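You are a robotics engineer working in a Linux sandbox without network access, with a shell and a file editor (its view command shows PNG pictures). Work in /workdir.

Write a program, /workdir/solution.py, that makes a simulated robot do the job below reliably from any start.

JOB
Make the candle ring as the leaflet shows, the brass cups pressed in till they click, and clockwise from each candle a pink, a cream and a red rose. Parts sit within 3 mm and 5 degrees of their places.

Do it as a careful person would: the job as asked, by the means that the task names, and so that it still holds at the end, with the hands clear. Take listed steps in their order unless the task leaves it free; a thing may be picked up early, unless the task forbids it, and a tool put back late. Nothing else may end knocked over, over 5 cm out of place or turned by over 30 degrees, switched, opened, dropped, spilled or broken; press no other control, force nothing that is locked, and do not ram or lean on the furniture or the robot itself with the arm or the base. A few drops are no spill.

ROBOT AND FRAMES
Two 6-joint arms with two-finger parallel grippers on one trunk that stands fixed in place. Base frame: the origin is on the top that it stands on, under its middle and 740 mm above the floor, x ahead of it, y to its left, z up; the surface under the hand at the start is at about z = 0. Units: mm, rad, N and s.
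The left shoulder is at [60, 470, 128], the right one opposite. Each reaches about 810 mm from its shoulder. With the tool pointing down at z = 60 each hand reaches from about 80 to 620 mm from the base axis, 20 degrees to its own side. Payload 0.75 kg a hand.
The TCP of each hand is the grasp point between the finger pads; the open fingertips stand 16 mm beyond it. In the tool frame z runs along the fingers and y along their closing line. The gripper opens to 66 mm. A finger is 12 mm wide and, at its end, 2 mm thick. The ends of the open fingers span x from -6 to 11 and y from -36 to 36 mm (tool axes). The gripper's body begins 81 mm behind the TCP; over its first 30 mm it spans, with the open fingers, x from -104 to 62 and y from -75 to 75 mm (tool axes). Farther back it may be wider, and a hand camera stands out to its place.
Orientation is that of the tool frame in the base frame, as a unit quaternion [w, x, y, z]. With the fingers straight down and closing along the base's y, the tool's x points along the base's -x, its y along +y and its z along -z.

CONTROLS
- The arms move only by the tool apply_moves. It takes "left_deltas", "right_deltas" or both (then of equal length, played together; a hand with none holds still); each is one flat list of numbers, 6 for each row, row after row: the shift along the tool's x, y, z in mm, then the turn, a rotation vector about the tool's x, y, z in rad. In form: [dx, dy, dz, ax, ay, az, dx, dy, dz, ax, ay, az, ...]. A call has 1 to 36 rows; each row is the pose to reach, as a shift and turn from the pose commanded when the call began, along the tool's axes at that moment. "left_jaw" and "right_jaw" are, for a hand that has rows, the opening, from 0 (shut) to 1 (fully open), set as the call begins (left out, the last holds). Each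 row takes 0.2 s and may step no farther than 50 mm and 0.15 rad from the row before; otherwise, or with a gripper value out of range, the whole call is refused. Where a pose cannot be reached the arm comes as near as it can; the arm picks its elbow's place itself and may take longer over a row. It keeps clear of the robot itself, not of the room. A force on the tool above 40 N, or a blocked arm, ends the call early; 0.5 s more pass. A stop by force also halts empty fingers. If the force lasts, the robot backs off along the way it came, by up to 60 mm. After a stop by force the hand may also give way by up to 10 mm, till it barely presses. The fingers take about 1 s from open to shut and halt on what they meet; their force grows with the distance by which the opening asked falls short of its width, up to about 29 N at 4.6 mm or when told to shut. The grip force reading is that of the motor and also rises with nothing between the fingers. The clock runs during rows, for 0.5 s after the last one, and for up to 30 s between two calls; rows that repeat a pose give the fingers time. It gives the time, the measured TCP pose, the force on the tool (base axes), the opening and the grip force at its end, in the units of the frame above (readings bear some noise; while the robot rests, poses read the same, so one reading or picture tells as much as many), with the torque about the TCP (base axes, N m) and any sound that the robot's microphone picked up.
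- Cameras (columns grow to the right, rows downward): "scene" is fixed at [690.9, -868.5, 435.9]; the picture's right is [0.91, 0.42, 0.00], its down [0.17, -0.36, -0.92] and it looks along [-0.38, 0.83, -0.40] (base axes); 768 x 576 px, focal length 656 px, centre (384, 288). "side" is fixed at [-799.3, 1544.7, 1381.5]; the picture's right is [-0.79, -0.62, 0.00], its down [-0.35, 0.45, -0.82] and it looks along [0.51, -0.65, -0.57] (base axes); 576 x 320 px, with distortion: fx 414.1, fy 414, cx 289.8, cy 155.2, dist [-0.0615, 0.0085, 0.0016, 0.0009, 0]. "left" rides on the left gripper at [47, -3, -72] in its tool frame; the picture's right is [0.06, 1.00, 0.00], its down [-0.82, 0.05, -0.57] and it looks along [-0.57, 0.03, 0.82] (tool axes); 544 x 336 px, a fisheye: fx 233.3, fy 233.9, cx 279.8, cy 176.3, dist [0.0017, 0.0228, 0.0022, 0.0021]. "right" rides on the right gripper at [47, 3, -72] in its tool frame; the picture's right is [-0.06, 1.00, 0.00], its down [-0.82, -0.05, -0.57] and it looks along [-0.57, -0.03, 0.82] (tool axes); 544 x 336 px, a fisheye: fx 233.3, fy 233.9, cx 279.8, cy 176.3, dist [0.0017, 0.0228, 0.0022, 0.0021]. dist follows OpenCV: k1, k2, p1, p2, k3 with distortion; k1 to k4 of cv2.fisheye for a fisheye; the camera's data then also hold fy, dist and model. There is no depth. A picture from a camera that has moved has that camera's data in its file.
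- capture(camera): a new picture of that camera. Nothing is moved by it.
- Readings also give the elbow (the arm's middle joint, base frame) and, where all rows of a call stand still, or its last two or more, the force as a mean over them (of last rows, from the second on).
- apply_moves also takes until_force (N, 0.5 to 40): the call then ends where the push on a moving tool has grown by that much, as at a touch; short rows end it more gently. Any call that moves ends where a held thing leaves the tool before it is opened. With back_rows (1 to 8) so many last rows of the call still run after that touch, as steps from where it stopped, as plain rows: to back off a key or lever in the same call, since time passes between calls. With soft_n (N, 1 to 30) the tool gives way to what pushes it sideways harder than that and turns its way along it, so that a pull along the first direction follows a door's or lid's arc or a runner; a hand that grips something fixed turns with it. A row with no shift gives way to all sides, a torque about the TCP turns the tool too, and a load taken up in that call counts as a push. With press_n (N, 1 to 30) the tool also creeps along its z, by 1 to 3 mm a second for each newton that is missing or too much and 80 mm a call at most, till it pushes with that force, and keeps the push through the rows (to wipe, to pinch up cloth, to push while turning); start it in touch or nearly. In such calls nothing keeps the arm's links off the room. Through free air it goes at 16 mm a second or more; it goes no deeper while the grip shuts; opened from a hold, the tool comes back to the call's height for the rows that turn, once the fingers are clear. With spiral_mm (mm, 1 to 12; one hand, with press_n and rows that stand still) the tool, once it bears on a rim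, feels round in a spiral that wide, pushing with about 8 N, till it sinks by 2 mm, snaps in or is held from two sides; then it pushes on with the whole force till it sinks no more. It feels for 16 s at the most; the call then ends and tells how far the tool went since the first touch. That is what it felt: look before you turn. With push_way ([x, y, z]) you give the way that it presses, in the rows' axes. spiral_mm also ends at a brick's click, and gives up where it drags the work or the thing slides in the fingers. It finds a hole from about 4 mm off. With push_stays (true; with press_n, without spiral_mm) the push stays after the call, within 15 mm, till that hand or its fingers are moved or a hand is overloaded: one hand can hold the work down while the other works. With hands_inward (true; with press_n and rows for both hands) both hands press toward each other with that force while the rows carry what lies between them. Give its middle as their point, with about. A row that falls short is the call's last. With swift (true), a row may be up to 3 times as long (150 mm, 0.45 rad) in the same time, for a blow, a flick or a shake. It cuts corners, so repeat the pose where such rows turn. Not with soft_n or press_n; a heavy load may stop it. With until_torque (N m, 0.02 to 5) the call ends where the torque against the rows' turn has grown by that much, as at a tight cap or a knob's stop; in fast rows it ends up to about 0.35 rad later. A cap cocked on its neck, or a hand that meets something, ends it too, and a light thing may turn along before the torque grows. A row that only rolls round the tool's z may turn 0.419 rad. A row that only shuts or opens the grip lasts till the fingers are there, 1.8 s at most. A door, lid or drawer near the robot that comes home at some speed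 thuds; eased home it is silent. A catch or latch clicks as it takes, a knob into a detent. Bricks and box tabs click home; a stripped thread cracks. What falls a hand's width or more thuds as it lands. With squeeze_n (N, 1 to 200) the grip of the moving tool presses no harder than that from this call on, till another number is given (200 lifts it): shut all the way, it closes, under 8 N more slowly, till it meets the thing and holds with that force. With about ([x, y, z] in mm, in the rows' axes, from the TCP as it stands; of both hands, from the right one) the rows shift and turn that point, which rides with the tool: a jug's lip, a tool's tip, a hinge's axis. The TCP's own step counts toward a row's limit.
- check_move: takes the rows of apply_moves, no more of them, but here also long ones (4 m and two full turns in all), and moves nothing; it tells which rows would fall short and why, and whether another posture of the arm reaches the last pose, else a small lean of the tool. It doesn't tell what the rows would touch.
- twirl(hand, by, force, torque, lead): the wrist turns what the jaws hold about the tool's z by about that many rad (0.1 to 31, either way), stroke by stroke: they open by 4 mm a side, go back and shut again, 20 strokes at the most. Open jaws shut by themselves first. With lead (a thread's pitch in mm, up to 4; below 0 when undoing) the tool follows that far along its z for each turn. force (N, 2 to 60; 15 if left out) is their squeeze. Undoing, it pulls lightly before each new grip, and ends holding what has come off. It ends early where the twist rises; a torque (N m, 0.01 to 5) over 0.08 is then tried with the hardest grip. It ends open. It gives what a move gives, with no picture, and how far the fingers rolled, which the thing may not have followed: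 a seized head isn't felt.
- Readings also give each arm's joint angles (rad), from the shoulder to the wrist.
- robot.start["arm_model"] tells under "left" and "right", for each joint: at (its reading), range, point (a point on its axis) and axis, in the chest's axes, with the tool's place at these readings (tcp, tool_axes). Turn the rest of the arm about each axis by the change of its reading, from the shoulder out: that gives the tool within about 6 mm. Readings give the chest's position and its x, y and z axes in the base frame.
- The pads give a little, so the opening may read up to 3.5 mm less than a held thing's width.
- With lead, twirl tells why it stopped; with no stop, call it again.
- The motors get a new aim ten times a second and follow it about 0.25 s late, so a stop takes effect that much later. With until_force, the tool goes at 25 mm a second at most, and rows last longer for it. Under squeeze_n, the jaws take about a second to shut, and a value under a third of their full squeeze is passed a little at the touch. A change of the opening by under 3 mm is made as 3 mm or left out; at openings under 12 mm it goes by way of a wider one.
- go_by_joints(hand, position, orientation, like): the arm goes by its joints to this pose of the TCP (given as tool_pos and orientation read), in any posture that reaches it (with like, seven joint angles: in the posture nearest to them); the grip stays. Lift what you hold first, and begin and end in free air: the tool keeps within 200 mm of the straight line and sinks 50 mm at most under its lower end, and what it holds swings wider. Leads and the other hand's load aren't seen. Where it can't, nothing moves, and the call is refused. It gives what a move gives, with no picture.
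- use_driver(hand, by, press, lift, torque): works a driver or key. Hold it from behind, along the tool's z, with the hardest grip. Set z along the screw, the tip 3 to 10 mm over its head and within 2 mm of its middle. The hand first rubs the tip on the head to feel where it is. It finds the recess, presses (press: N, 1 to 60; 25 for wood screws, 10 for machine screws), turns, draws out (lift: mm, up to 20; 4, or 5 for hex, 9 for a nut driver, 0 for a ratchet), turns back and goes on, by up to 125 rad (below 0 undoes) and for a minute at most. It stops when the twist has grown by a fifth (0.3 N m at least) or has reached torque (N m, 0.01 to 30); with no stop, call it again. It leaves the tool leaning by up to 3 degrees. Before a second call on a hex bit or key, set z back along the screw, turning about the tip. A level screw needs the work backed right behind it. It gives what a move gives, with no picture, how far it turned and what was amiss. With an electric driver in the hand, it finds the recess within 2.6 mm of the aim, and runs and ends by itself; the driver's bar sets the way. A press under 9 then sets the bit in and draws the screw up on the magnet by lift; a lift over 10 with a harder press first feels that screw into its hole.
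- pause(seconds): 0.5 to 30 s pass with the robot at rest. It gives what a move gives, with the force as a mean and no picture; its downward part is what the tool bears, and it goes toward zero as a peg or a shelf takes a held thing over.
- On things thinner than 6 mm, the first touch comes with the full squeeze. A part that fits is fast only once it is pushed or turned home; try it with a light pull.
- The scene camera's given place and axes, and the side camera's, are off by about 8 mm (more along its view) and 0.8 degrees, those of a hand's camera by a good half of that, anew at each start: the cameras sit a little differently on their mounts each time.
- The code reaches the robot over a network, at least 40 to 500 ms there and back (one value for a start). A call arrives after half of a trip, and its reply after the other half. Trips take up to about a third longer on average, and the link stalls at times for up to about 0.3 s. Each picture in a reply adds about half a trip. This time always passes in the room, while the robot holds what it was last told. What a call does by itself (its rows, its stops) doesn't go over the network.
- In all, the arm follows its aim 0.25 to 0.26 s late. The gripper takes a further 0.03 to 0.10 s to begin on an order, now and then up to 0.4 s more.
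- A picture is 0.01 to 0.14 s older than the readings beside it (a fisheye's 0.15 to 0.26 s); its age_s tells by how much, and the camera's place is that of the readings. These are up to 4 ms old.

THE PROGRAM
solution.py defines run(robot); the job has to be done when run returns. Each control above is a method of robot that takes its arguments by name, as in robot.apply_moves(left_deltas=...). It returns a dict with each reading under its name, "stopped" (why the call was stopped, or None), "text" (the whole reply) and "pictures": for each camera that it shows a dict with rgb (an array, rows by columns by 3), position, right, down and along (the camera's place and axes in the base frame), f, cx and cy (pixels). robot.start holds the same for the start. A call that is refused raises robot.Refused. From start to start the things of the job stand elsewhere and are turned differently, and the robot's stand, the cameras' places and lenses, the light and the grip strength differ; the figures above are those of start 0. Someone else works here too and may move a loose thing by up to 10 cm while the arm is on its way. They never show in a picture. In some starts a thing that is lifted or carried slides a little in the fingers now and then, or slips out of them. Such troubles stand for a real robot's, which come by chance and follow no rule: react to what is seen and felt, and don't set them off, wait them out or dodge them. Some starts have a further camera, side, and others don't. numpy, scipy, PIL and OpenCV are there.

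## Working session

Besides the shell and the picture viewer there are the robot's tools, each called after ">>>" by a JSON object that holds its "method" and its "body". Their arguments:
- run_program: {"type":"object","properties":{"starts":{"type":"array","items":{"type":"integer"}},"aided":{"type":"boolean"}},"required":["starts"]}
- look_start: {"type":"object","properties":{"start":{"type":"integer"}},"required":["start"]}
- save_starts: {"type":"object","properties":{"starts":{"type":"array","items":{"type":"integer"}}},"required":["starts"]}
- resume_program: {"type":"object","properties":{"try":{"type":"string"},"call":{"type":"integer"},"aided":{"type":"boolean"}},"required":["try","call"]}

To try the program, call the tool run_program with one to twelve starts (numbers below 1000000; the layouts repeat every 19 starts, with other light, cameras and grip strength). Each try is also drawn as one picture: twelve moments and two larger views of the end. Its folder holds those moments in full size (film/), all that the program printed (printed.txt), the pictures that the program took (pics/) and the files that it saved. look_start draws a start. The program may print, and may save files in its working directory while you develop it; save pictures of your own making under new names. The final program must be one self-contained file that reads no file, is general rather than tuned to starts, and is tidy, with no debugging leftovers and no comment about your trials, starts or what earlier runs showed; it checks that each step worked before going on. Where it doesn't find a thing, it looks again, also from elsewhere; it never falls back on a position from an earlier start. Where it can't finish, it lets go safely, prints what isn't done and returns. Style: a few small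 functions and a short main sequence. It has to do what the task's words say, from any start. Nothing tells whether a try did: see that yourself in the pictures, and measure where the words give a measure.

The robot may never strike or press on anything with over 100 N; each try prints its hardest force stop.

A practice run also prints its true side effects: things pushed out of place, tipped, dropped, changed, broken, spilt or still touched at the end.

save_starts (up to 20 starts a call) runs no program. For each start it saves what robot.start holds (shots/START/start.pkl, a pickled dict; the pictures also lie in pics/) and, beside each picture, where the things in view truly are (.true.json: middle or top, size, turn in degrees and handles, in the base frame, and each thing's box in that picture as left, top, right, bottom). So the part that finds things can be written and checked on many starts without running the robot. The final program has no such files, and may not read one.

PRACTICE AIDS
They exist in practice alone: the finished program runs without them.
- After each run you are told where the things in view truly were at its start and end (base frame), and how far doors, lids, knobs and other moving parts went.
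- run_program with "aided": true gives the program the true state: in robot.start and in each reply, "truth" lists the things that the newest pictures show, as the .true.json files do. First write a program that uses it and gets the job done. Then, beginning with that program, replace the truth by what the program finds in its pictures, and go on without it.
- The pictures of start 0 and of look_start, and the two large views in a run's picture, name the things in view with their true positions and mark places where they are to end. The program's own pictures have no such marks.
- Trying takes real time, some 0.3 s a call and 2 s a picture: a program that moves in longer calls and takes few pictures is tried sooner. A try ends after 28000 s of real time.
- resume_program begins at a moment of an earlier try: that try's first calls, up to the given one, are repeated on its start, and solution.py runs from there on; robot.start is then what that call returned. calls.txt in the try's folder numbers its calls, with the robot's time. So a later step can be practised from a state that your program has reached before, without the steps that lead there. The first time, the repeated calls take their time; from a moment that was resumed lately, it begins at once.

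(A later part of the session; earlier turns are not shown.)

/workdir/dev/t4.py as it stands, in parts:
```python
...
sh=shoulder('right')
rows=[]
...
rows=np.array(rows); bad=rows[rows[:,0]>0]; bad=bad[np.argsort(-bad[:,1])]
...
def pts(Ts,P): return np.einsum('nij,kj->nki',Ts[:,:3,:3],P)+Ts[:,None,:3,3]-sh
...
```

```bash
cd /workdir/dev; cat >> t4.py <<'E'
print('short r z az  lean_out lean_side x_out y_out q2 q3 q4 q5')
g=rows[(rows[:,0]==0)&(rows[:,1]<156)]; print(g[np.argsort(g[:,1])][:22])
import itertools
def dist2(Ts,x):
    P=pts(Ts,np.array([[x[0],x[1],x[2]],[x[0],-x[1],x[2]],[x[4],0,x[5]],[x[7],0,x[8]]]))+[0,0,128]
    return (np.hypot(np.hypot(P[...,0],P[...,1]),P[...,2]-x[10])-[x[3],x[3],x[6],x[9]]).min(1)
best=None
rng=np.random.default_rng(0)
for k in range(40):
    x0=np.array([0,45,-45,150,-80,-120,130,0,-110,170,40.])+rng.normal(size=11)*20
    f=lambda x:np.r_[dist2(edge,x),3*np.minimum(dist2(good,x),0),3*np.maximum(dist2(refused,x),0),(x-x0)*.02]
    r=least_squares(f,x0,loss='soft_l1')
    if best is None or r.cost<best.cost: best=r
print(best.x,np.percentile(dist2(edge,best.x),[0,5,25,50,75,95,100]))
az=np.arctan2(*(edge[:,:2,3]-sh[:2]).T[::-1]); o=np.argsort(az); print(np.c_[az,dist2(edge,best.x)][o].T.round(1))
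E
python t4.py | tail -42
```

```text
[-10.88  -9.99  -8.74  -7.39  -7.28  -6.91  -6.06  -5.99  -5.89  -5.07  -5.04  -4.96  -4.95  -4.79  -4.75  -4.18  -3.72  -3.7   -3.21  -2.84  -2.2   -2.16  -1.67  -1.34
  -1.26  -1.15  -0.91  -0.72  -0.71  -0.68  -0.58  -0.55  -0.25  -0.12   0.01   0.19   0.26   0.49   0.52   0.89   1.14   1.22   1.44   1.67   1.76   2.35   2.45   2.61
   2.73   2.8    2.91   3.01   3.03   3.05   3.21   3.25   3.57   3.71   3.97   4.14   4.18   4.38   4.6    4.71   4.74   4.76   5.28   5.53   5.89   5.93   6.05   6.08
   6.2    6.69   6.82   6.95   6.97   7.08   7.2    7.3    7.52   7.72   8.56   9.05   9.1    9.77   9.95  10.67  11.17  12.94  13.64  14.26  15.14  15.71  20.5 ]
[-12.96  -9.05  -8.9   -8.78  -8.71  -6.25  -5.27  -4.33  -3.2   -3.07  -2.83  -2.69  -1.92  -1.43  -1.    -0.55  -0.47  -0.4   -0.37  -0.1 ]
[-2.68 -2.64 -1.88 -1.67 -1.56 -1.22 -0.71 -0.29  0.    0.06  0.72  0.76  0.91  0.98  1.    1.76  2.04  2.08  4.28  9.49]
130 [-26.11 -14.48  26.87  40.9   48.71] [-25.58  -6.12  24.33] [37.25 37.68 37.84 38.37 40.16 42.14]
150 [-37.01 -20.16  24.37  40.9   48.71] [-34.02  -6.79  24.33] [36.5  37.25 37.68 37.84 38.37 40.16]
170 [-41.48 -27.72  24.14  40.9   48.71] [-34.02  -6.79  23.62] [36.5  37.25 37.68 37.84 38.37 40.16]
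200 [-42.24 -27.91  23.    40.9   48.71] [-34.02  -6.79  22.96] [36.5  37.25 37.68 37.84 38.37 40.16]
250 [-42.24 -27.91  21.88  40.9   48.71] [-34.02  -6.79  22.62] [36.5  37.25 37.68 37.84 38.37 40.16]
short r z az  lean_out lean_side x_out y_out q2 q3 q4 q5
[[  0.   131.16  14.09  -0.37  -0.49  -0.13  -0.86   0.16  -0.02   2.53  -0.08   1.16]
 [  0.   134.05  20.6    1.23  -0.27   0.47  -0.91  -0.32  -0.08   2.6    0.34   1.14]
 [  0.   134.87  25.56   1.04  -0.46   0.34  -0.89  -0.04  -0.01   2.51   0.21   1.23]
 [  0.   137.04  25.81   1.51  -0.47   0.25   0.78   0.42  -0.03   2.5    0.15   1.22]
 [  0.   137.43  14.08   1.69  -0.32   0.62   0.95  -0.04   0.11   2.53   0.39   1.23]
 [  0.   138.03  20.01   1.36  -0.45   0.54  -0.89  -0.11   0.13   2.47   0.31   1.29]
 [  0.   138.97  23.18   1.08  -0.12   0.24  -0.97  -0.19  -0.32   2.7    0.24   0.97]
 [  0.   139.05  23.6    0.83  -0.42   0.35  -0.91  -0.06  -0.03   2.52   0.23   1.2 ]
 [  0.   141.53  12.09   1.07  -0.33  -0.03  -0.67  -0.67  -0.14   2.6   -0.02   1.02]
 [  0.   143.65  22.02   0.18  -0.19   0.19  -0.95   0.26  -0.26   2.65   0.18   0.99]
 [  0.   144.19  17.68   1.52  -0.67   0.22  -0.18   0.72   0.2    2.36   0.12   1.36]
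 [  0.   145.92  19.63   1.21  -0.45   0.12  -0.3   -0.84  -0.04   2.5    0.08   1.16]
 [  0.   147.84  23.23   0.24  -0.25  -0.15  -0.91  -0.33  -0.21   2.6   -0.13   1.03]
 [  0.   148.14  25.89   0.57  -0.26   0.13  -0.96   0.1   -0.21   2.59   0.11   1.05]
 [  0.   149.83  17.19   1.76  -0.24   0.35  -0.87   0.44  -0.12   2.59   0.29   1.05]
 [  0.   151.01  14.76   1.63  -0.29   0.02   0.81   0.5   -0.15   2.59   0.02   1.  ]
 [  0.   151.92  14.53   1.21  -0.47   0.11  -0.23   0.85   0.02   2.47   0.07   1.16]
 [  0.   152.63  17.21  -0.    -0.11  -0.11  -0.99   0.04  -0.3    2.68  -0.13   0.88]
 [  0.   152.88  22.65   1.33   0.03  -0.01  -0.96   0.28  -0.45   2.76  -0.02   0.8 ]
 [  0.   152.92  21.74   1.14  -0.7   -0.06  -0.56   0.45   0.21   2.32  -0.03   1.39]
 [  0.   154.94  21.22   1.81  -0.23   0.53  -0.97  -0.05  -0.02   2.55   0.41   1.15]]
[  -0.41   36.23  -40.17  145.71  -20.91 -170.13  201.28   25.93 -123.17  157.39   42.42] [-13.76  -9.43  -1.86   1.76   4.8   12.06  20.77]
[[ -0.6  -0.5  -0.5  -0.5  -0.4  -0.3  -0.3  -0.2  -0.2  -0.2  -0.1  -0.1  -0.1  -0.   -0.    0.    0.1   0.1   0.1   0.2   0.2   0.2   0.2   0.2   0.3   0.3   0.3
    0.3   0.3   0.4   0.4   0.4   0.5   0.5   0.5   0.5   0.5   0.6   0.6   0.6   0.6   0.6   0.6   0.6   0.7   0.7   0.7   0.7   0.7   0.7   0.7   0.9   0.9   0.9
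    0.9   0.9   1.    1.    1.    1.    1.    1.1   1.1   1.1   1.1   1.2   1.2   1.2   1.2   1.2   1.3   1.3   1.3   1.3   1.3   1.3   1.3   1.3   1.4   1.4   1.4
    1.4   1.4   1.5   1.5   1.5   1.5   1.5   1.6   1.7   1.7   1.7   1.8   1.9   1.9]
 [  2.5  12.3   6.2   4.8  14.5  -0.4   1.4   5.3   3.6   5.2  -0.1   2.2   1.1   2.    3.9  11.1  -5.8   3.9   1.4  -2.1  12.2   5.6   5.7   2.2   7.9   4.2  -0.2
    0.5  -5.5   0.9  -4.6   1.    4.8  -5.3   3.7  20.8   2.4  11.5   3.9  -2.1   8.3  -8.5   3.    2.5  16.    2.5   1.8   8.3   2.9   0.6  -1.6  -7.5   5.8   1.9
    0.8  12.   -1.1 -13.8  -4.   -1.7  -6.1   5.6  -9.5 -10.9   4.7   3.5   0.6  -9.4  -2.3   2.5   0.2  -6.2   3.3   0.4 -10.4  -3.2  -0.3  -2.    4.8  -6.6  -0.9
  -11.1  -5.9  -5.9  -3.2   5.2  -1.5   1.3   0.4   6.2   2.2   4.1   8.5  -0.9   5.2]]
```

```bash
cd /workdir; wc -l dev/m*.py dev/x_log.py; cat dev/mk.sh; cat dev/m0_head.py dev/m1_arm.py
```

```text
  200 dev/m0_head.py
  176 dev/m1_arm.py
   97 dev/m2_ring.py
   60 dev/m3_fit.py
   31 dev/m3z_kinds.py
   84 dev/m4_room.py
  160 dev/m5_see.py
  144 dev/m6_bench.py
  280 dev/m7_work.py
   43 dev/m8_main.py
   43 dev/x_log.py
 1318 total
cd /workdir/dev; cat m0_head.py m1_arm.py m2_ring.py m3_fit.py m3z_kinds.py m4_room.py m5_see.py m6_bench.py m7_work.py m8_main.py x_log.py $1 > ../solution.py; python -m pyflakes ../solution.py 2>/dev/null; python -c "compile(open('../solution.py').read(),'s','exec')"
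from itertools import product

import cv2
import numpy as np
from scipy import ndimage
from scipy.optimize import least_squares
from scipy.signal import fftconvolve
from scipy.spatial.distance import cdist
from scipy.spatial.transform import Rotation

EX, EY, EZ = np.eye(3)
inv = np.linalg.inv
norm = np.linalg.norm


class Trouble(Exception):
    pass


class Record:
    def __init__(self, **fields):
        self.__dict__.update(fields)


def unit(v):
    return np.asarray(v, float) / norm(v)


def rot(v):
    return cv2.Rodrigues(np.asarray(v, float))[0]


def rotvec(R):
    return Rotation.from_matrix(R).as_rotvec()


def pose(R, p):
    T = np.eye(4)
    T[:3, :3], T[:3, 3] = R, p
    return T


def motion(d):
    return pose(rot(d[3:]), d[:3])


def delta(A, B):
    D = inv(A) @ B
    return np.r_[D[:3, 3], rotvec(D[:3, :3])]


def shifted(T, v):
    return pose(T[:3, :3], T[:3, 3] + v)


def drawn_back(T, distance):
    return shifted(T, -distance * T[:3, 2])


def carry(T, points):
    return np.asarray(points, float) @ T[:3, :3].T + T[:3, 3]


def ramp(x, low, high):
    return np.clip((x - low) / (high - low), 0, 1)


def heading(angle):
    return np.stack([np.cos(angle), np.sin(angle), 0 * angle], -1)


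def spot(x, y, turn=0.0):
    return pose(rot(EZ * turn), [x, y, 0])


def along(p, axis, up=EZ):
    """A frame at p with its z along the axis and its x as near to up as can be."""
    axis = unit(axis)
    x = unit(up - axis * (axis @ up) + np.cross(axis, EY) * 1e-6)
    return pose(np.c_[x, np.cross(axis, x), axis], p)


def tool(p, azimuth=0.0, tilt=0.0, roll=0.0):
    """Tool pose whose fingers lean by tilt toward azimuth, the camera under them."""
    return pose(rot(EZ * azimuth) @ rot(EY * (np.pi - tilt)) @ rot(EZ * roll), p)


SIDE = {"left": 1.0, "right": -1.0}
JOINT_LOW = np.array([-2.9, -1.7, 0.1, -2.9, 0.15, -2.9])
JOINT_HIGH = np.array([2.9, 1.17, 3.0, 2.9, 2.14, 2.9])
UPPER_ARM, FOREARM, HAND = np.array([59.55, 0.0, 300.0]), 300.0, 199.7


def shoulder(side):
    return np.array([60.0, 470.0 * SIDE[side], 128.0])


def chain(side, q):
    """Tool pose, joint axes and the points shoulder, elbow and wrist."""
    s = -SIDE[side]
    R1 = rot(EZ * s * q[0])
    R2 = R1 @ rot(EY * q[1])
    R3 = R2 @ rot(EY * q[2])
    R4 = R3 @ rot(EZ * s * q[3])
    R5 = R4 @ rot(EY * q[4])
    R6 = R5 @ rot(EZ * s * q[5])
    elbow = shoulder(side) + R2 @ UPPER_ARM
    wrist = elbow + R3[:, 2] * FOREARM
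    axes = np.array([s * EZ, R1[:, 1], R1[:, 1], s * R3[:, 2], R4[:, 1], s * R5[:, 2]])
    return pose(R6, wrist + R6[:, 2] * HAND), axes, np.array([shoulder(side), elbow, wrist])


def fk(side, q):
    return chain(side, q)[0]


def ik(side, T):
    s = -SIDE[side]
    w = T[:3, 3] - T[:3, 2] * HAND - shoulder(side)
    a, b, d = norm(UPPER_ARM), FOREARM, norm(w)
    yaw = np.arctan2(w[1], w[0])
    upper = np.arctan2(np.hypot(w[0], w[1]), w[2]) - np.arccos(np.clip((a * a + d * d - b * b) / (2 * a * d), -1, 1))
    fore = upper + np.pi - np.arccos(np.clip((a * a + b * b - d * d) / (2 * a * b), -1, 1))
    lean = upper - np.arctan2(UPPER_ARM[0], UPPER_ARM[2])
    M = (rot(EZ * yaw) @ rot(EY * fore)).T @ T[:3, :3]
    return np.array([s * yaw, lean, fore - lean, s * np.arctan2(M[1, 2], M[0, 2]),
                     np.arccos(np.clip(M[2, 2], -1, 1)), s * np.arctan2(M[2, 1], -M[2, 0])])


def within_limits(q):
    return q[2] > 0.45 and np.all(q > JOINT_LOW) and np.all(q < JOINT_HIGH)


# Hue, its leeway (both in degrees) and the least and greatest saturation, with the table as neutral.
COLOURS = {"rosy": (-27, 33, .17, 9), "cream": (76, 20, .06, .27), "brass": (76, 21, .19, 9), "green": (106, 12, .2, 9),
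           "leaf": (137, 19, .14, 9), "wood": (52, 24, .07, .3)}


class View:
    """A hand camera's picture, with the camera's true pose T."""

    def __init__(self, picture):
        self.rgb = picture["rgb"]
        self.f = np.array([picture["f"], picture["fy"]])
        self.centre = np.array([picture["cx"], picture["cy"]])
        self.k = picture["dist"]
        U, _, V = np.linalg.svd(np.array([picture["right"], picture["down"], picture["along"]]).T)
        self.T = self.read = pose(U @ V, picture["position"])

    def bend(self, a):
        b = a * a
        return a * (1 + b * (self.k[0] + b * (self.k[1] + b * (self.k[2] + b * self.k[3]))))

    def pixels(self, points, T=None):
        T = self.T if T is None else T
        C = (points - T[:3, 3]) @ T[:3, :3]
        r = np.hypot(C[..., 0], C[..., 1]) + 1e-9
        return C[..., :2] * (self.bend(np.arctan2(r, C[..., 2])) / r)[..., None] * self.f + self.centre

    def rays(self, uv):
        m = (np.asarray(uv, float) - self.centre) / self.f
        r = np.hypot(m[..., 0], m[..., 1]) + 1e-9
        angles = np.linspace(0, 1.6, 800)
        a = np.interp(r, self.bend(angles), angles)
        return np.concatenate([m * (np.sin(a) / r)[..., None], np.cos(a)[..., None]], -1) @ self.T[:3, :3].T

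    def sample(self, image, points):
        uv = self.pixels(points.reshape(-1, 3)).astype(np.float32)
        rows = np.pad(uv, [(0, -len(uv) % 256), (0, 0)]).reshape(-1, 256, 2)
        values = cv2.remap(image, rows, None, cv2.INTER_LINEAR).reshape(rows.size // 2, -1)
        return values[:len(uv)].reshape(points.shape[:-1] + image.shape[2:])

    def maps(self, *names):
        """How much each pixel shows each of the named things, from 0 to 1."""
        tint, level = self.arm.tint, float(self.arm.level)
        r, g, b = cv2.split(np.minimum(self.rgb / tint, 255 / tint.max()).astype(np.float32))
        strength, hue = cv2.cartToPolar((r - g) / (r + g + level / 16), (g - b) / (g + b + level / 16), angleInDegrees=True)
        light = np.maximum(r, g) / level

        def one(name):
            if name == "light":
                return 2.5 * np.log(light + .2)
            if name == "white":
                return np.clip(28 * (b - g) / (g + b + 1), -1, 1) * ramp(strength, .12, .08) * ramp(light, .35, .5)
            if name == "scene":
                fingers = self.arm.fingers if self.gap > 62 else 0
                return np.maximum(ramp(light, .25, .33), ramp(strength, .12, .2)) * (1 - fingers)
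            if name.startswith("not "):
                return 1 - one(name[4:])
            middle, leeway, low, high = COLOURS[name]
            return (ramp(abs((hue - middle + 180) % 360 - 180), leeway + 5, leeway - 5)
                    * ramp(strength, low * .65, low * 1.35) * ramp(strength, high * 1.15, high * .85))

        return np.dstack([one(name) for name in names]).astype(np.float32)


def grid(centre, half, step, z):
    a = np.arange(-half, half + step / 2, step)
    X, Y = np.meshgrid(centre[0] + a, centre[1] - a)
    return np.stack([X, Y, np.full_like(X, z)], -1)


ERROR_SPREAD = np.r_[np.radians([.5, .5, .5, 3.5, 2, 3]), np.radians([.05, .08, .2, .15]),
                     4, 4, 7, np.radians([.4, .4, .4]), 5, 2, 1, np.radians([.25, .25, .25])]
STIFFNESS = np.array([100, 250, 300, 125, 125, 100])
JOINT_SETS = np.array(list(np.ndindex(*[2] * 6)))


def gravity_load(side, q):
    """Torque of the arm's weight on the shoulder, elbow, forearm and wrist joints, in N m."""
    T, axes, (base, elbow, wrist) = chain(side, q)
    hand, fore = carry(T, [-12, 0, -110]), (elbow + wrist) / 2
    levers = [.8 * .7 * (elbow - base) + .75 * (fore - base) + .7 * (hand - base),
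              .75 * (fore - elbow) + .7 * (hand - elbow), .7 * (hand - wrist), .7 * (hand - wrist)]
    return np.array([.00981 * (a[1] * d[0] - a[0] * d[1]) for a, d in zip(axes[1:5], levers)])


class Arm:
    """One arm, commanded in true poses."""

    def __init__(self, link, side):
        self.link, self.side = link, side
        self.error = np.zeros(len(ERROR_SPREAD))
        self.held = None
        self.aim = self.reading()
        self.mount = inv(self.aim) @ View(link.last["pictures"][side]).read

    def reading(self):
        w, x, y, z = self.link.last[self.side + "_orientation"]
        return pose(Rotation.from_quat([x, y, z, w]).as_matrix(), self.link.last[self.side + "_tool_pos"])

    def joints(self):
        return ik(self.side, self.reading())

    def gap(self):
        return self.link.last[self.side + "_finger_gap"]

    def stand(self, error):
        centre = pose(np.eye(3), shoulder(self.side))
        return centre @ motion(error[16:22]) @ inv(centre)

    def bent(self, load, error):
        return error[:6] + np.r_[0, error[6:10] * load, 0]

    def true_pose(self, q):
        return self.stand(self.error) @ fk(self.side, q + self.bent(gravity_load(self.side, q), self.error))

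    def joints_for(self, T):
        q = ik(self.side, inv(self.stand(self.error)) @ T)
        return q - self.bent(gravity_load(self.side, q), self.error)

    def here(self):
        return self.true_pose(self.joints())

    def jacobian(self, q, point):
        T, axes, (base, elbow, wrist) = chain(self.side, q)
        return np.c_[np.cross(axes, carry(T, point) - [base, base, elbow, wrist, wrist, wrist]), axes].T

    def locate(self, view, error):
        view.tool = self.stand(error) @ fk(self.side, view.q + self.bent(view.load, error))
        view.T = view.tool @ self.mount @ motion(error[10:16])

    def look(self):
        view = View(self.link.call("capture", camera=self.side)["pictures"][self.side])
        view.arm, view.gap = self, self.gap()
        view.q = ik(self.side, view.read @ inv(self.mount))
        view.load = gravity_load(self.side, view.q)
        self.locate(view, self.error)
        return view

    def sync(self):
        """Give the arm an absolute aim, so that the commanded pose is known exactly."""
        self.aim = self.reading()
        x, y, z, w = Rotation.from_matrix(self.aim[:3, :3]).as_quat()
        self.link.call("go_by_joints", hand=self.side, position=self.aim[:3, 3].tolist(), orientation=[w, x, y, z],
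                       like=self.link.last[self.side + "_joint angles"])

    def send(self, aims, jaw=None, **options):
        """Play joint aims as rows, split where a step would be too long."""
        rows = []
        for q in aims:
            A, B = rows[-1] if rows else self.aim, fk(self.side, q)
            d = delta(A, B)
            n = int(max(norm(d[:3]) / 48, norm(d[3:]) / .145)) + 1
            rows += [A @ motion(d * k / n) for k in range(1, n + 1)]
        if jaw is not None:
            options[self.side + "_jaw"] = float(np.clip(jaw / 66, 0, 1))
        for k in range(0, len(rows), 36):
            part = rows[k:k + 36]
            options[self.side + "_deltas"] = np.concatenate([delta(self.aim, T) for T in part]).tolist()
            reply = self.link.call("apply_moves", **options)
            self.aim = part[-1]
            if reply["stopped"] or "out of reach" in reply["text"]:
                self.sync()
                raise Trouble(f"the {self.side} arm stopped: {reply['stopped'] or 'out of reach'}")

    def aim_for(self, q, way):
        """The aim that holds the joints at q against sag and, moving the given way, friction."""
        load = gravity_load(self.side, q)
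        sag = np.array([0, 4 + 3 * load[0], 5, 8 * load[2], 2 + 8 * load[3], 0]) / 1000
        band = np.array([2.5, 8.5 + 1.7 * abs(load[0]), 7.5, 3, 3.5, 3]) / 1000
        return q - sag + way * band

    def follow(self, path, extra=0, **options):
        """Run along a joint path and come to rest at its end."""
        ways = np.clip(np.diff(path, axis=0, prepend=[self.joints()]) / 3e-4, -1, 1)
        aims = [self.aim_for(q, way) + extra for q, way in zip(path, ways)]
        self.send([*aims, aims[-1], self.aim_for(path[-1], np.zeros(6))], **options)

    def settle(self, T, point=(0, 0, 0), within=1.0, upright=.4, tries=6):
        """Correct till a point that rides with the tool is where the pose T would put it."""
        weights, trim = np.array([1, 1, upright, 35, 35, 35]), np.zeros((2, 6))
        for _ in range(tries):
            q, now = self.joints(), self.here()
            miss = np.r_[carry(T, point) - carry(now, point), now[:3, :3] @ delta(now, T)[3:]] * weights
            if _ > 4: note("   settle", miss / weights * [1, 1, 1, 57, 57, 57])
            if norm(miss) < within:
                break
            J = self.jacobian(q, point) * weights[:, None]
            steps = [np.linalg.solve((J * used).T @ (J * used) + 64 * np.eye(6), (J * used).T @ miss) for used in JOINT_SETS]
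            step = min(steps, key=lambda s: norm(miss - J @ s) ** 2 + norm(J * (s != 0) * .0015) ** 2)
            if not step.any():
                break
            ways = np.array([step < 0, step > 0])
            self.follow([q + step], extra=(trim * ways).sum(0))
            trim += .7 * ways * np.clip(q + step - self.joints(), -.004, .004)

    def push_down(self, T, point, force):
        """Aim at the pose T, and beyond it by as much as the soft joints yield under this force."""
        q = self.joints_for(T)
        torque = self.jacobian(q, point)[2] * -force / 1000
        aim, now = self.aim_for(q, np.clip(torque * 5, -1, 1)) + torque / STIFFNESS, ik(self.side, self.aim)
        self.send([now + (aim - now) * share for share in (.25, .5, .75, 1, 1, 1)])

    def swing(self, *stops, **options):
        """Go by the joints through the given joint positions."""
        path = [self.joints()]
        for a, b in zip([path[0], *stops], stops):
            n = int(max(np.abs(b - a).max() / .13, norm((fk(self.side, a) - fk(self.side, b))[:3, 3]) / 40)) + 2
            path += [a + (b - a) * (1 - np.cos(np.pi * k / n)) / 2 for k in range(1, n + 1)]
        self.follow(path[1:], **options)

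    def grip(self, gap, **options):
        """Set the jaw and wait till the fingers have stopped."""
        for _ in range(4):
            before = self.gap()
            self.link.call("apply_moves", **{self.side + "_deltas": [0.0] * 6, self.side + "_jaw": gap / 66}, **options)
            if abs(self.gap() - gap) < 1.5 or abs(self.gap() - before) < 1:
                break
        return self.gap()

    def line(self, T, step=25, **options):
        A = self.here()
        d = delta(A, T)
        n = int(max(norm(d[:3]) / step, norm(d[3:]) / .1)) + 1
        self.follow([self.joints_for(A @ motion(d * k / n)) for k in range(1, n + 1)], **options)

    def back_off(self, distance):
        """Draw the hand back along its fingers, as far as the joints allow."""
        for far in range(distance, 0, -8):
            if within_limits(self.joints_for(T := drawn_back(self.here(), far))):
                return self.line(T, step=15)


class Link:
    """The robot, with its last readings kept."""

    def __init__(self, robot):
        self.robot, self.last, self.clicks = robot, robot.start, 0

    def call(self, name, **arguments):
        reply = getattr(self.robot, name)(**arguments)
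        if name != "capture":
            self.last = reply
            self.clicks += any("snap" in line or "click" in line for line in reply["text"].splitlines() if "heard" in line)
        return reply
```

```bash
cd /workdir; cat dev/m4_room.py dev/m6_bench.py
```

```text
def solid(T, low, high, radius=0, half=(0, 0), hollow=0):
    """A box, cylinder or ring that reaches from low to high along the z of T."""
    return inv(T @ motion([0, 0, (low + high) / 2, 0, 0, 0])), (*half, (high - low) / 2, hollow, radius)


def hand_balls(gap):
    """The gripper as balls (x, y, z, radius) in the tool frame."""
    balls = []
    for z, wide, thick in [(15, 4.5, 1), (11, 5, 2), (6, 5.5, 3.5), (0, 7, 5), (-10, 10, 7.5), (-22, 13, 10), (-40, 15, 14), (-58, 10, 15)]:
        balls += [(2.5 + x * wide, s * (gap / 2 + thick), z, thick) for x in (-1, 0, 1) for s in (-1, 1)]
    balls += [(2, y, -84, 22) for y in range(-60, 61, 20)]
    balls += [(x, y, z, 24) for x, z in [(-68, -122), (-98, -112), (-88, -140), (-30, -112)] for y in (-9, 9)]
    return np.array(balls + [(52, 0, -82, 16), (33, 0, -90, 16), (-8, 0, -120, 33), (0, 0, -160, 40), (0, 0, -200, 42)], float)


def arm_balls(arm, joints, gap, load=None):
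    """Balls round the hand, its load and the arm's links, for each set of joint angles."""
    hand, t = hand_balls(gap), np.linspace(0, 1, 8)[1:-1, None]
    for low, high, radius in load.kind.bulk if load else ():
        hand = np.r_[hand, [(*carry(load.T, EZ * z), radius) for z in np.arange(low, high, 14) + min(7, (high - low) / 2)]]
    balls = []
    for q in joints:
        _, _, (base, elbow, wrist) = chain(arm.side, q)
        links = np.r_[base + (elbow - base) * t[3:], [elbow], elbow + (wrist - elbow) * t]
        balls.append(np.r_[np.c_[carry(arm.true_pose(q), hand[:, :3]), hand[:, 3]], np.c_[links, np.full(len(links), 38)]])
    return np.array(balls)


class Room:
    """What an arm keeps clear of: solids, and with poses the other arm too, where it is and at those poses."""

    def __init__(self, solids, other=None, poses=None):
        self.frames, self.sizes = map(np.array, zip(*solids))
        self.balls = np.array([[0, 0, -999, 0]])
        if poses is not None:
            joints = [other.joints(), *map(other.joints_for, poses)]
            self.balls = np.concatenate(arm_balls(other, joints, other.gap(), other.held))

    def distance(self, points):
        flat = points.reshape(-1, 3)
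        x, y, z = abs(self.frames[:, :3, :3] @ flat.T + self.frames[:, :3, 3:]).swapaxes(0, 1)
        hx, hy, hz, hollow, radius = self.sizes.T[..., None]
        across, up = abs(np.hypot(np.maximum(x - hx, 0), np.maximum(y - hy, 0)) - hollow) - radius, z - hz
        solids = np.where((across > 0) & (up > 0), np.hypot(across, up), np.maximum(across, up)).min(0)
        return np.minimum(solids, (cdist(flat, self.balls[:, :3]) - self.balls[:, 3]).min(1)).reshape(points.shape[:-1])

    def clearance(self, arm, joints, gap, load=None):
        balls = arm_balls(arm, joints, gap, load)
        return self.distance(balls[..., :3]) - balls[..., 3]

    def choose(self, arm, options):
        """The best option (poses, gap, worth, enough) in reach; its clearance counts up to enough."""
        best = Record(merit=-np.inf, room=-np.inf)
        for option in sorted(options, key=lambda option: -option.worth - option.enough):
            if option.worth + option.enough <= best.merit:
                break
            if within_limits(ik(arm.side, option.poses[0])) and all(map(within_limits, joints := [*map(arm.joints_for, option.poses)])):
                option.room = min(self.clearance(arm, joints, option.gap).min(), option.enough)
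                option.merit, option.arm = option.worth + option.room + 2 * min(option.room - 2, 0), arm
                best = max(best, option, key=lambda option: option.merit)
        return best

    def travel(self, arm, T, jaw=None):
        """Go to the pose T by a way that touches nothing."""
        start, end = arm.joints(), arm.joints_for(T)
        gap = max(arm.gap(), jaw or 0)
        ends = self.clearance(arm, [start, end], gap, arm.held)
        best, random = (-np.inf, None), np.random.default_rng(0)
        for k in range(300):
            lift = np.array([0, -1, .3, 0, 0, 0]) * (.1 + k % 80 * .008)
            vias = [start + (end - start) * s + lift + random.normal(size=6) * (k % 120) * .004 for s in [(), (.5,), (0, 1), (0,), (1,)][k % 5]]
            stops = [*(np.clip(via, JOINT_LOW, JOINT_HIGH) for via in vias), end]
            path = np.concatenate([np.linspace(a, b, int(abs(b - a).max() / .06) + 3) for a, b in zip([start, *stops], stops)])
            wanted = np.minimum(*(room + 20 * norm(path - q, axis=1)[:, None] for room, q in zip(ends, (start, end)))) - 2
            spare = (self.clearance(arm, path, gap, arm.held) - np.minimum(wanted, 18)).min()
            best = max(best, (spare, stops), key=lambda way: way[0])
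            if best[0] >= -k / 30:
                break
        if k > 30: note("   travel", arm.side, ends.min(1), k, best[0])
        if best[0] < -15:
            raise Trouble(f"no free way for the {arm.side} arm")
        arm.swing(*best[1], jaw=jaw)


VIEWPOINTS = [(300, 160, 260, -2.2, .3), (170, 50, 250, -1.9, -.2), (320, 40, 190, -1.2, .1), (400, 0, 200, -1.0, .45),
              (250, 110, 260, -1.2, .1), (330, 120, 230, -.7, -.1), (190, 90, 220, -.5, -.4), (200, 70, 220, .7, -.3),
              (450, 240, 190, .7, -.3), (480, 190, 200, 1.2, -.5), (210, 170, 200, .5, -.5), (220, 250, 190, -1.0, -.4),
              (260, 60, 200, -2.0, -.1), (180, 160, 190, -2.4, 0), (240, 450, 200, -1.8, -.4), (380, 440, 220, -1.8, -.4),
              (460, 420, 200, -1.5, -.4), (320, 410, 280, -2.7, -.5), (230, 480, 250, -1.7, -.6), (390, 420, 300, .8, -.1)]
ROBOT = [solid(spot(0, 0), 0, 400, 52)] + [solid(spot(60, y), 0, *size) for y in (470, -470) for size in ((170, 70), (20, 112))]
CUP_RIM = [("brass", turned((-28, 13), (-16, 13)), 0)]
TURNS = np.arange(24) * np.pi / 12


class Bench:
    """The arms, and what is known of the things before them."""

    def __init__(self, robot):
        link = Link(robot)
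        self.arms = left, right = Arm(link, "left"), Arm(link, "right")
        left.other, right.other = right, left
        self.ring, self.loose, self.placed = None, [], []
        self.furniture = [solid(spot(0, 0), 0, 125, 3000), solid(pose(rot(EY * .5), [500, 190, 0]), 0, 350, 0, (3, 300))]
        self.random = np.random.default_rng(1)

    def seat(self, kind, hole):
        return Record(kind=kind, T=along(hole_at(self.ring, hole) + EZ * kind.seat, -EZ))

    def room(self, arm, floor=45, but=None, other_at=None):
        parts = self.loose + [self.seat(*step) for step in self.placed]
        solids = [solid(part.T, *size) for part in parts if part is not but for size in part.kind.bulk]
        if self.ring is not None:
            solids.append(solid(spot(*self.ring), 0, RING_TOP, 26, hollow=94))
        return Room([solid(spot(0, 0), -200, floor, 3000), *ROBOT, *self.furniture, *solids], arm.other, other_at)

    def go(self, arm, T, jaw=None):
        self.room(arm, other_at=()).travel(arm, T, jaw)

    def park(self, arm):
        T = tool([290, 400 * SIDE[arm.side], 270])
        if norm(delta(arm.here(), T)[:3]) > 30:
            self.go(arm, T)

    def look_at(self, arm, p, way, slant, distance=150, other_at=()):
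        """A picture of the point from a free place, at about this slant from the vertical, along or against the way."""
        room, options = self.room(arm, other_at=other_at), []
        for turn, zenith, far in product(TURNS, slant + np.array([0, -.2, .15, -.45]), distance + np.array([0, 40, 90])):
            sight = heading(turn) * np.sin(zenith) - EZ * np.cos(zenith)
            T = tool(p - sight * far, turn, zenith - .35) @ pose(np.eye(3), -arm.mount[:3, 3])
            free = min(room.distance(p - sight * np.arange(45, far, 15)[:, None]).min(), 12)
            worth = 2 * free + 20 * abs(heading(turn) @ way) - 25 * abs(zenith - slant) - far / 12 + self.random.random()
            options.append(Record(poses=[T], gap=66, worth=worth - norm(T[:3, 3] - shoulder(arm.side)) / 100, enough=25))
        best = room.choose(arm, options)
        if best.room < 8:
            raise Trouble("no place to look from")
        self.go(arm, best.poses[0], jaw=66)
        return arm.look()

    def survey(self, shake=0):
        """Look at the whole table with both hands, and find everything on it."""
        views = []
        for arm in self.arms:
            self.park(arm.other)
            s, room = SIDE[arm.side], self.room(arm, 125, other_at=())
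            for x, y, z, turn, tilt in VIEWPOINTS + self.random.normal(size=(len(VIEWPOINTS), 5)) * [12, 12, 0, .15, .05] * shake:
                T = tool([x, y * s, z], turn * s, tilt)
                if room.choose(arm, [Record(poses=[T], gap=66, worth=0, enough=20)]).room > 8:
                    room.travel(arm, T, jaw=66)
                    views.append(arm.look())
            self.park(arm)
            balance(arm, views)
        if self.ring is None:
            self.ring = calibrate(views)
        if self.ring is None or not self.track_ring(views):
            raise Trouble("the ring is not to be seen")
        self.take_stock(views)

    def take_stock(self, views):
        rack = solid(find_plate(views, "white", RACK, 45), 0, RACK[2], 0, RACK[:2])
        block, leaflet = find_plate(views, "wood", BLOCK, 90), find_plate(views, "white", LEAFLET, 45, Room([rack]))
        self.furniture = [rack, solid(block, 0, BLOCK[2], 0, BLOCK[:2]), solid(spot(leaflet[0, 3] + 395, 0), 0, 900, 0, (200, 2000)),
                          solid(leaflet @ motion([-21, 0, 0, 0, .52, 0]) @ spot(50, 0), 0, 330, 0, (53, 215))]
        taken = [middle(self.seat(*step)) for step in self.placed]
        self.loose = []
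        for part in find_parts(views, *TABLE, block):
            missing = 3 - sum(kind is part.kind for kind in [*(kind for kind, _ in self.placed), *(part.kind for part in self.loose)])
            if all(norm(middle(part) - p) > 28 for p in taken) and part.score > (.3 if missing > 0 else .8):
                self.loose.append(part)
        note("loose", *[f"{part.kind.name} {middle(part).round()} {part.score:.2f};" for part in self.loose])

    def kinds_at(self, hole):
        return [kind for kind, k in self.placed if k == hole]

    def landmark(self, view, p, hole):
        """Where the picture shows this hole, by its rim or its cup."""
        if norm(view.T[:3, 3] - p) > 340 or unit(view.T[:3, 3] - p)[2] < .45:
            return None
        if not self.kinds_at(hole):
            return rim_centre(view, p)
        if CUP in self.kinds_at(hole):
            T, agree, _ = fit_outline([view], CUP_RIM, along(p, -EZ), [5, 5, .01, .001, .001, .001], (5, 3, 2, 1.5))
            return T[:3, 3] if agree > .45 else None

    def search_ring(self, views):
        """The ring's rough pose, from the pattern of its holes and of the parts in them."""
        points = grid(self.ring, 250, 2, RING_TOP)
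        moss, light = vote(views, ["green", "light"], points)
        kernel = annulus(5, 7) - np.pad(annulus(0, 3.5), 4)
        empty, dark = np.maximum(cv2.filter2D(moss, -1, kernel), 0), ramp(cv2.filter2D(light, -1, kernel), -.3, .1)
        images = [empty * (1 - dark if hole % 4 else dark) for hole in range(12)]
        for kind, hole in self.placed:
            if kind.spike:
                images[hole] = cv2.filter2D(vote(views, [kind.colour], points + EZ * (kind.seat + 22))[0], -1, annulus(0, 6))
        best = (0, self.ring)
        for turn in self.ring[2] + np.arange(-105, 105) * .03:
            steps = np.round(hole_at([0, 0, turn], np.arange(12)) / 2).astype(int)
            score = sum(np.roll(image, (y, -x), (0, 1)) for image, (x, y, _) in zip(images, steps)) - .1 * abs(turn - self.ring[2])
            best = max(best, (score.max(), np.r_[points.reshape(-1, 3)[score.argmax(), :2], turn]), key=lambda found: found[0])
        return best[1]

    def track_ring(self, views):
        """Follow the ring, which lies loose; tells whether it was seen."""
        for least in (2, 3):
            ring = self.ring if least == 2 else self.search_ring(views)
            marks = [(hole, *p[:2], norm(view.T[:3, 3] - p) / 300) for view in views for hole in range(12)
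                     if (p := self.landmark(view, hole_at(ring, hole), hole)) is not None]
            if len(marks) >= least:
                holes, seen, noise = np.split(np.array(marks), [1, 3], axis=1)

                def misses(x):
                    return hole_at(ring + x * [1, 1, .01], holes[:, 0])[:, :2] - seen

                x = least_squares(lambda x: np.r_[(misses(x) / noise).ravel(), x / 4], np.zeros(3), loss="soft_l1").x
                good = norm(misses(x), axis=1) < 2
                note("   ring", least, holes[:, 0].astype(int)[:14], x, "miss", norm(misses(x), axis=1)[:14])
                if good.mean() > .6 and len(set(holes[good, 0])) >= least:
                    self.ring = ring + x * [1, 1, .01]
                    return True
        return False

    def overview(self, arm):
        """Two pictures of the whole ring, which is found anew in them."""
        views = [self.look_at(arm, np.r_[self.ring[:2], RING_TOP], way, .3, 230) for way in (EX, EY)]
        if not self.track_ring(views):
            raise Trouble("the ring is not to be seen")
        return views
```

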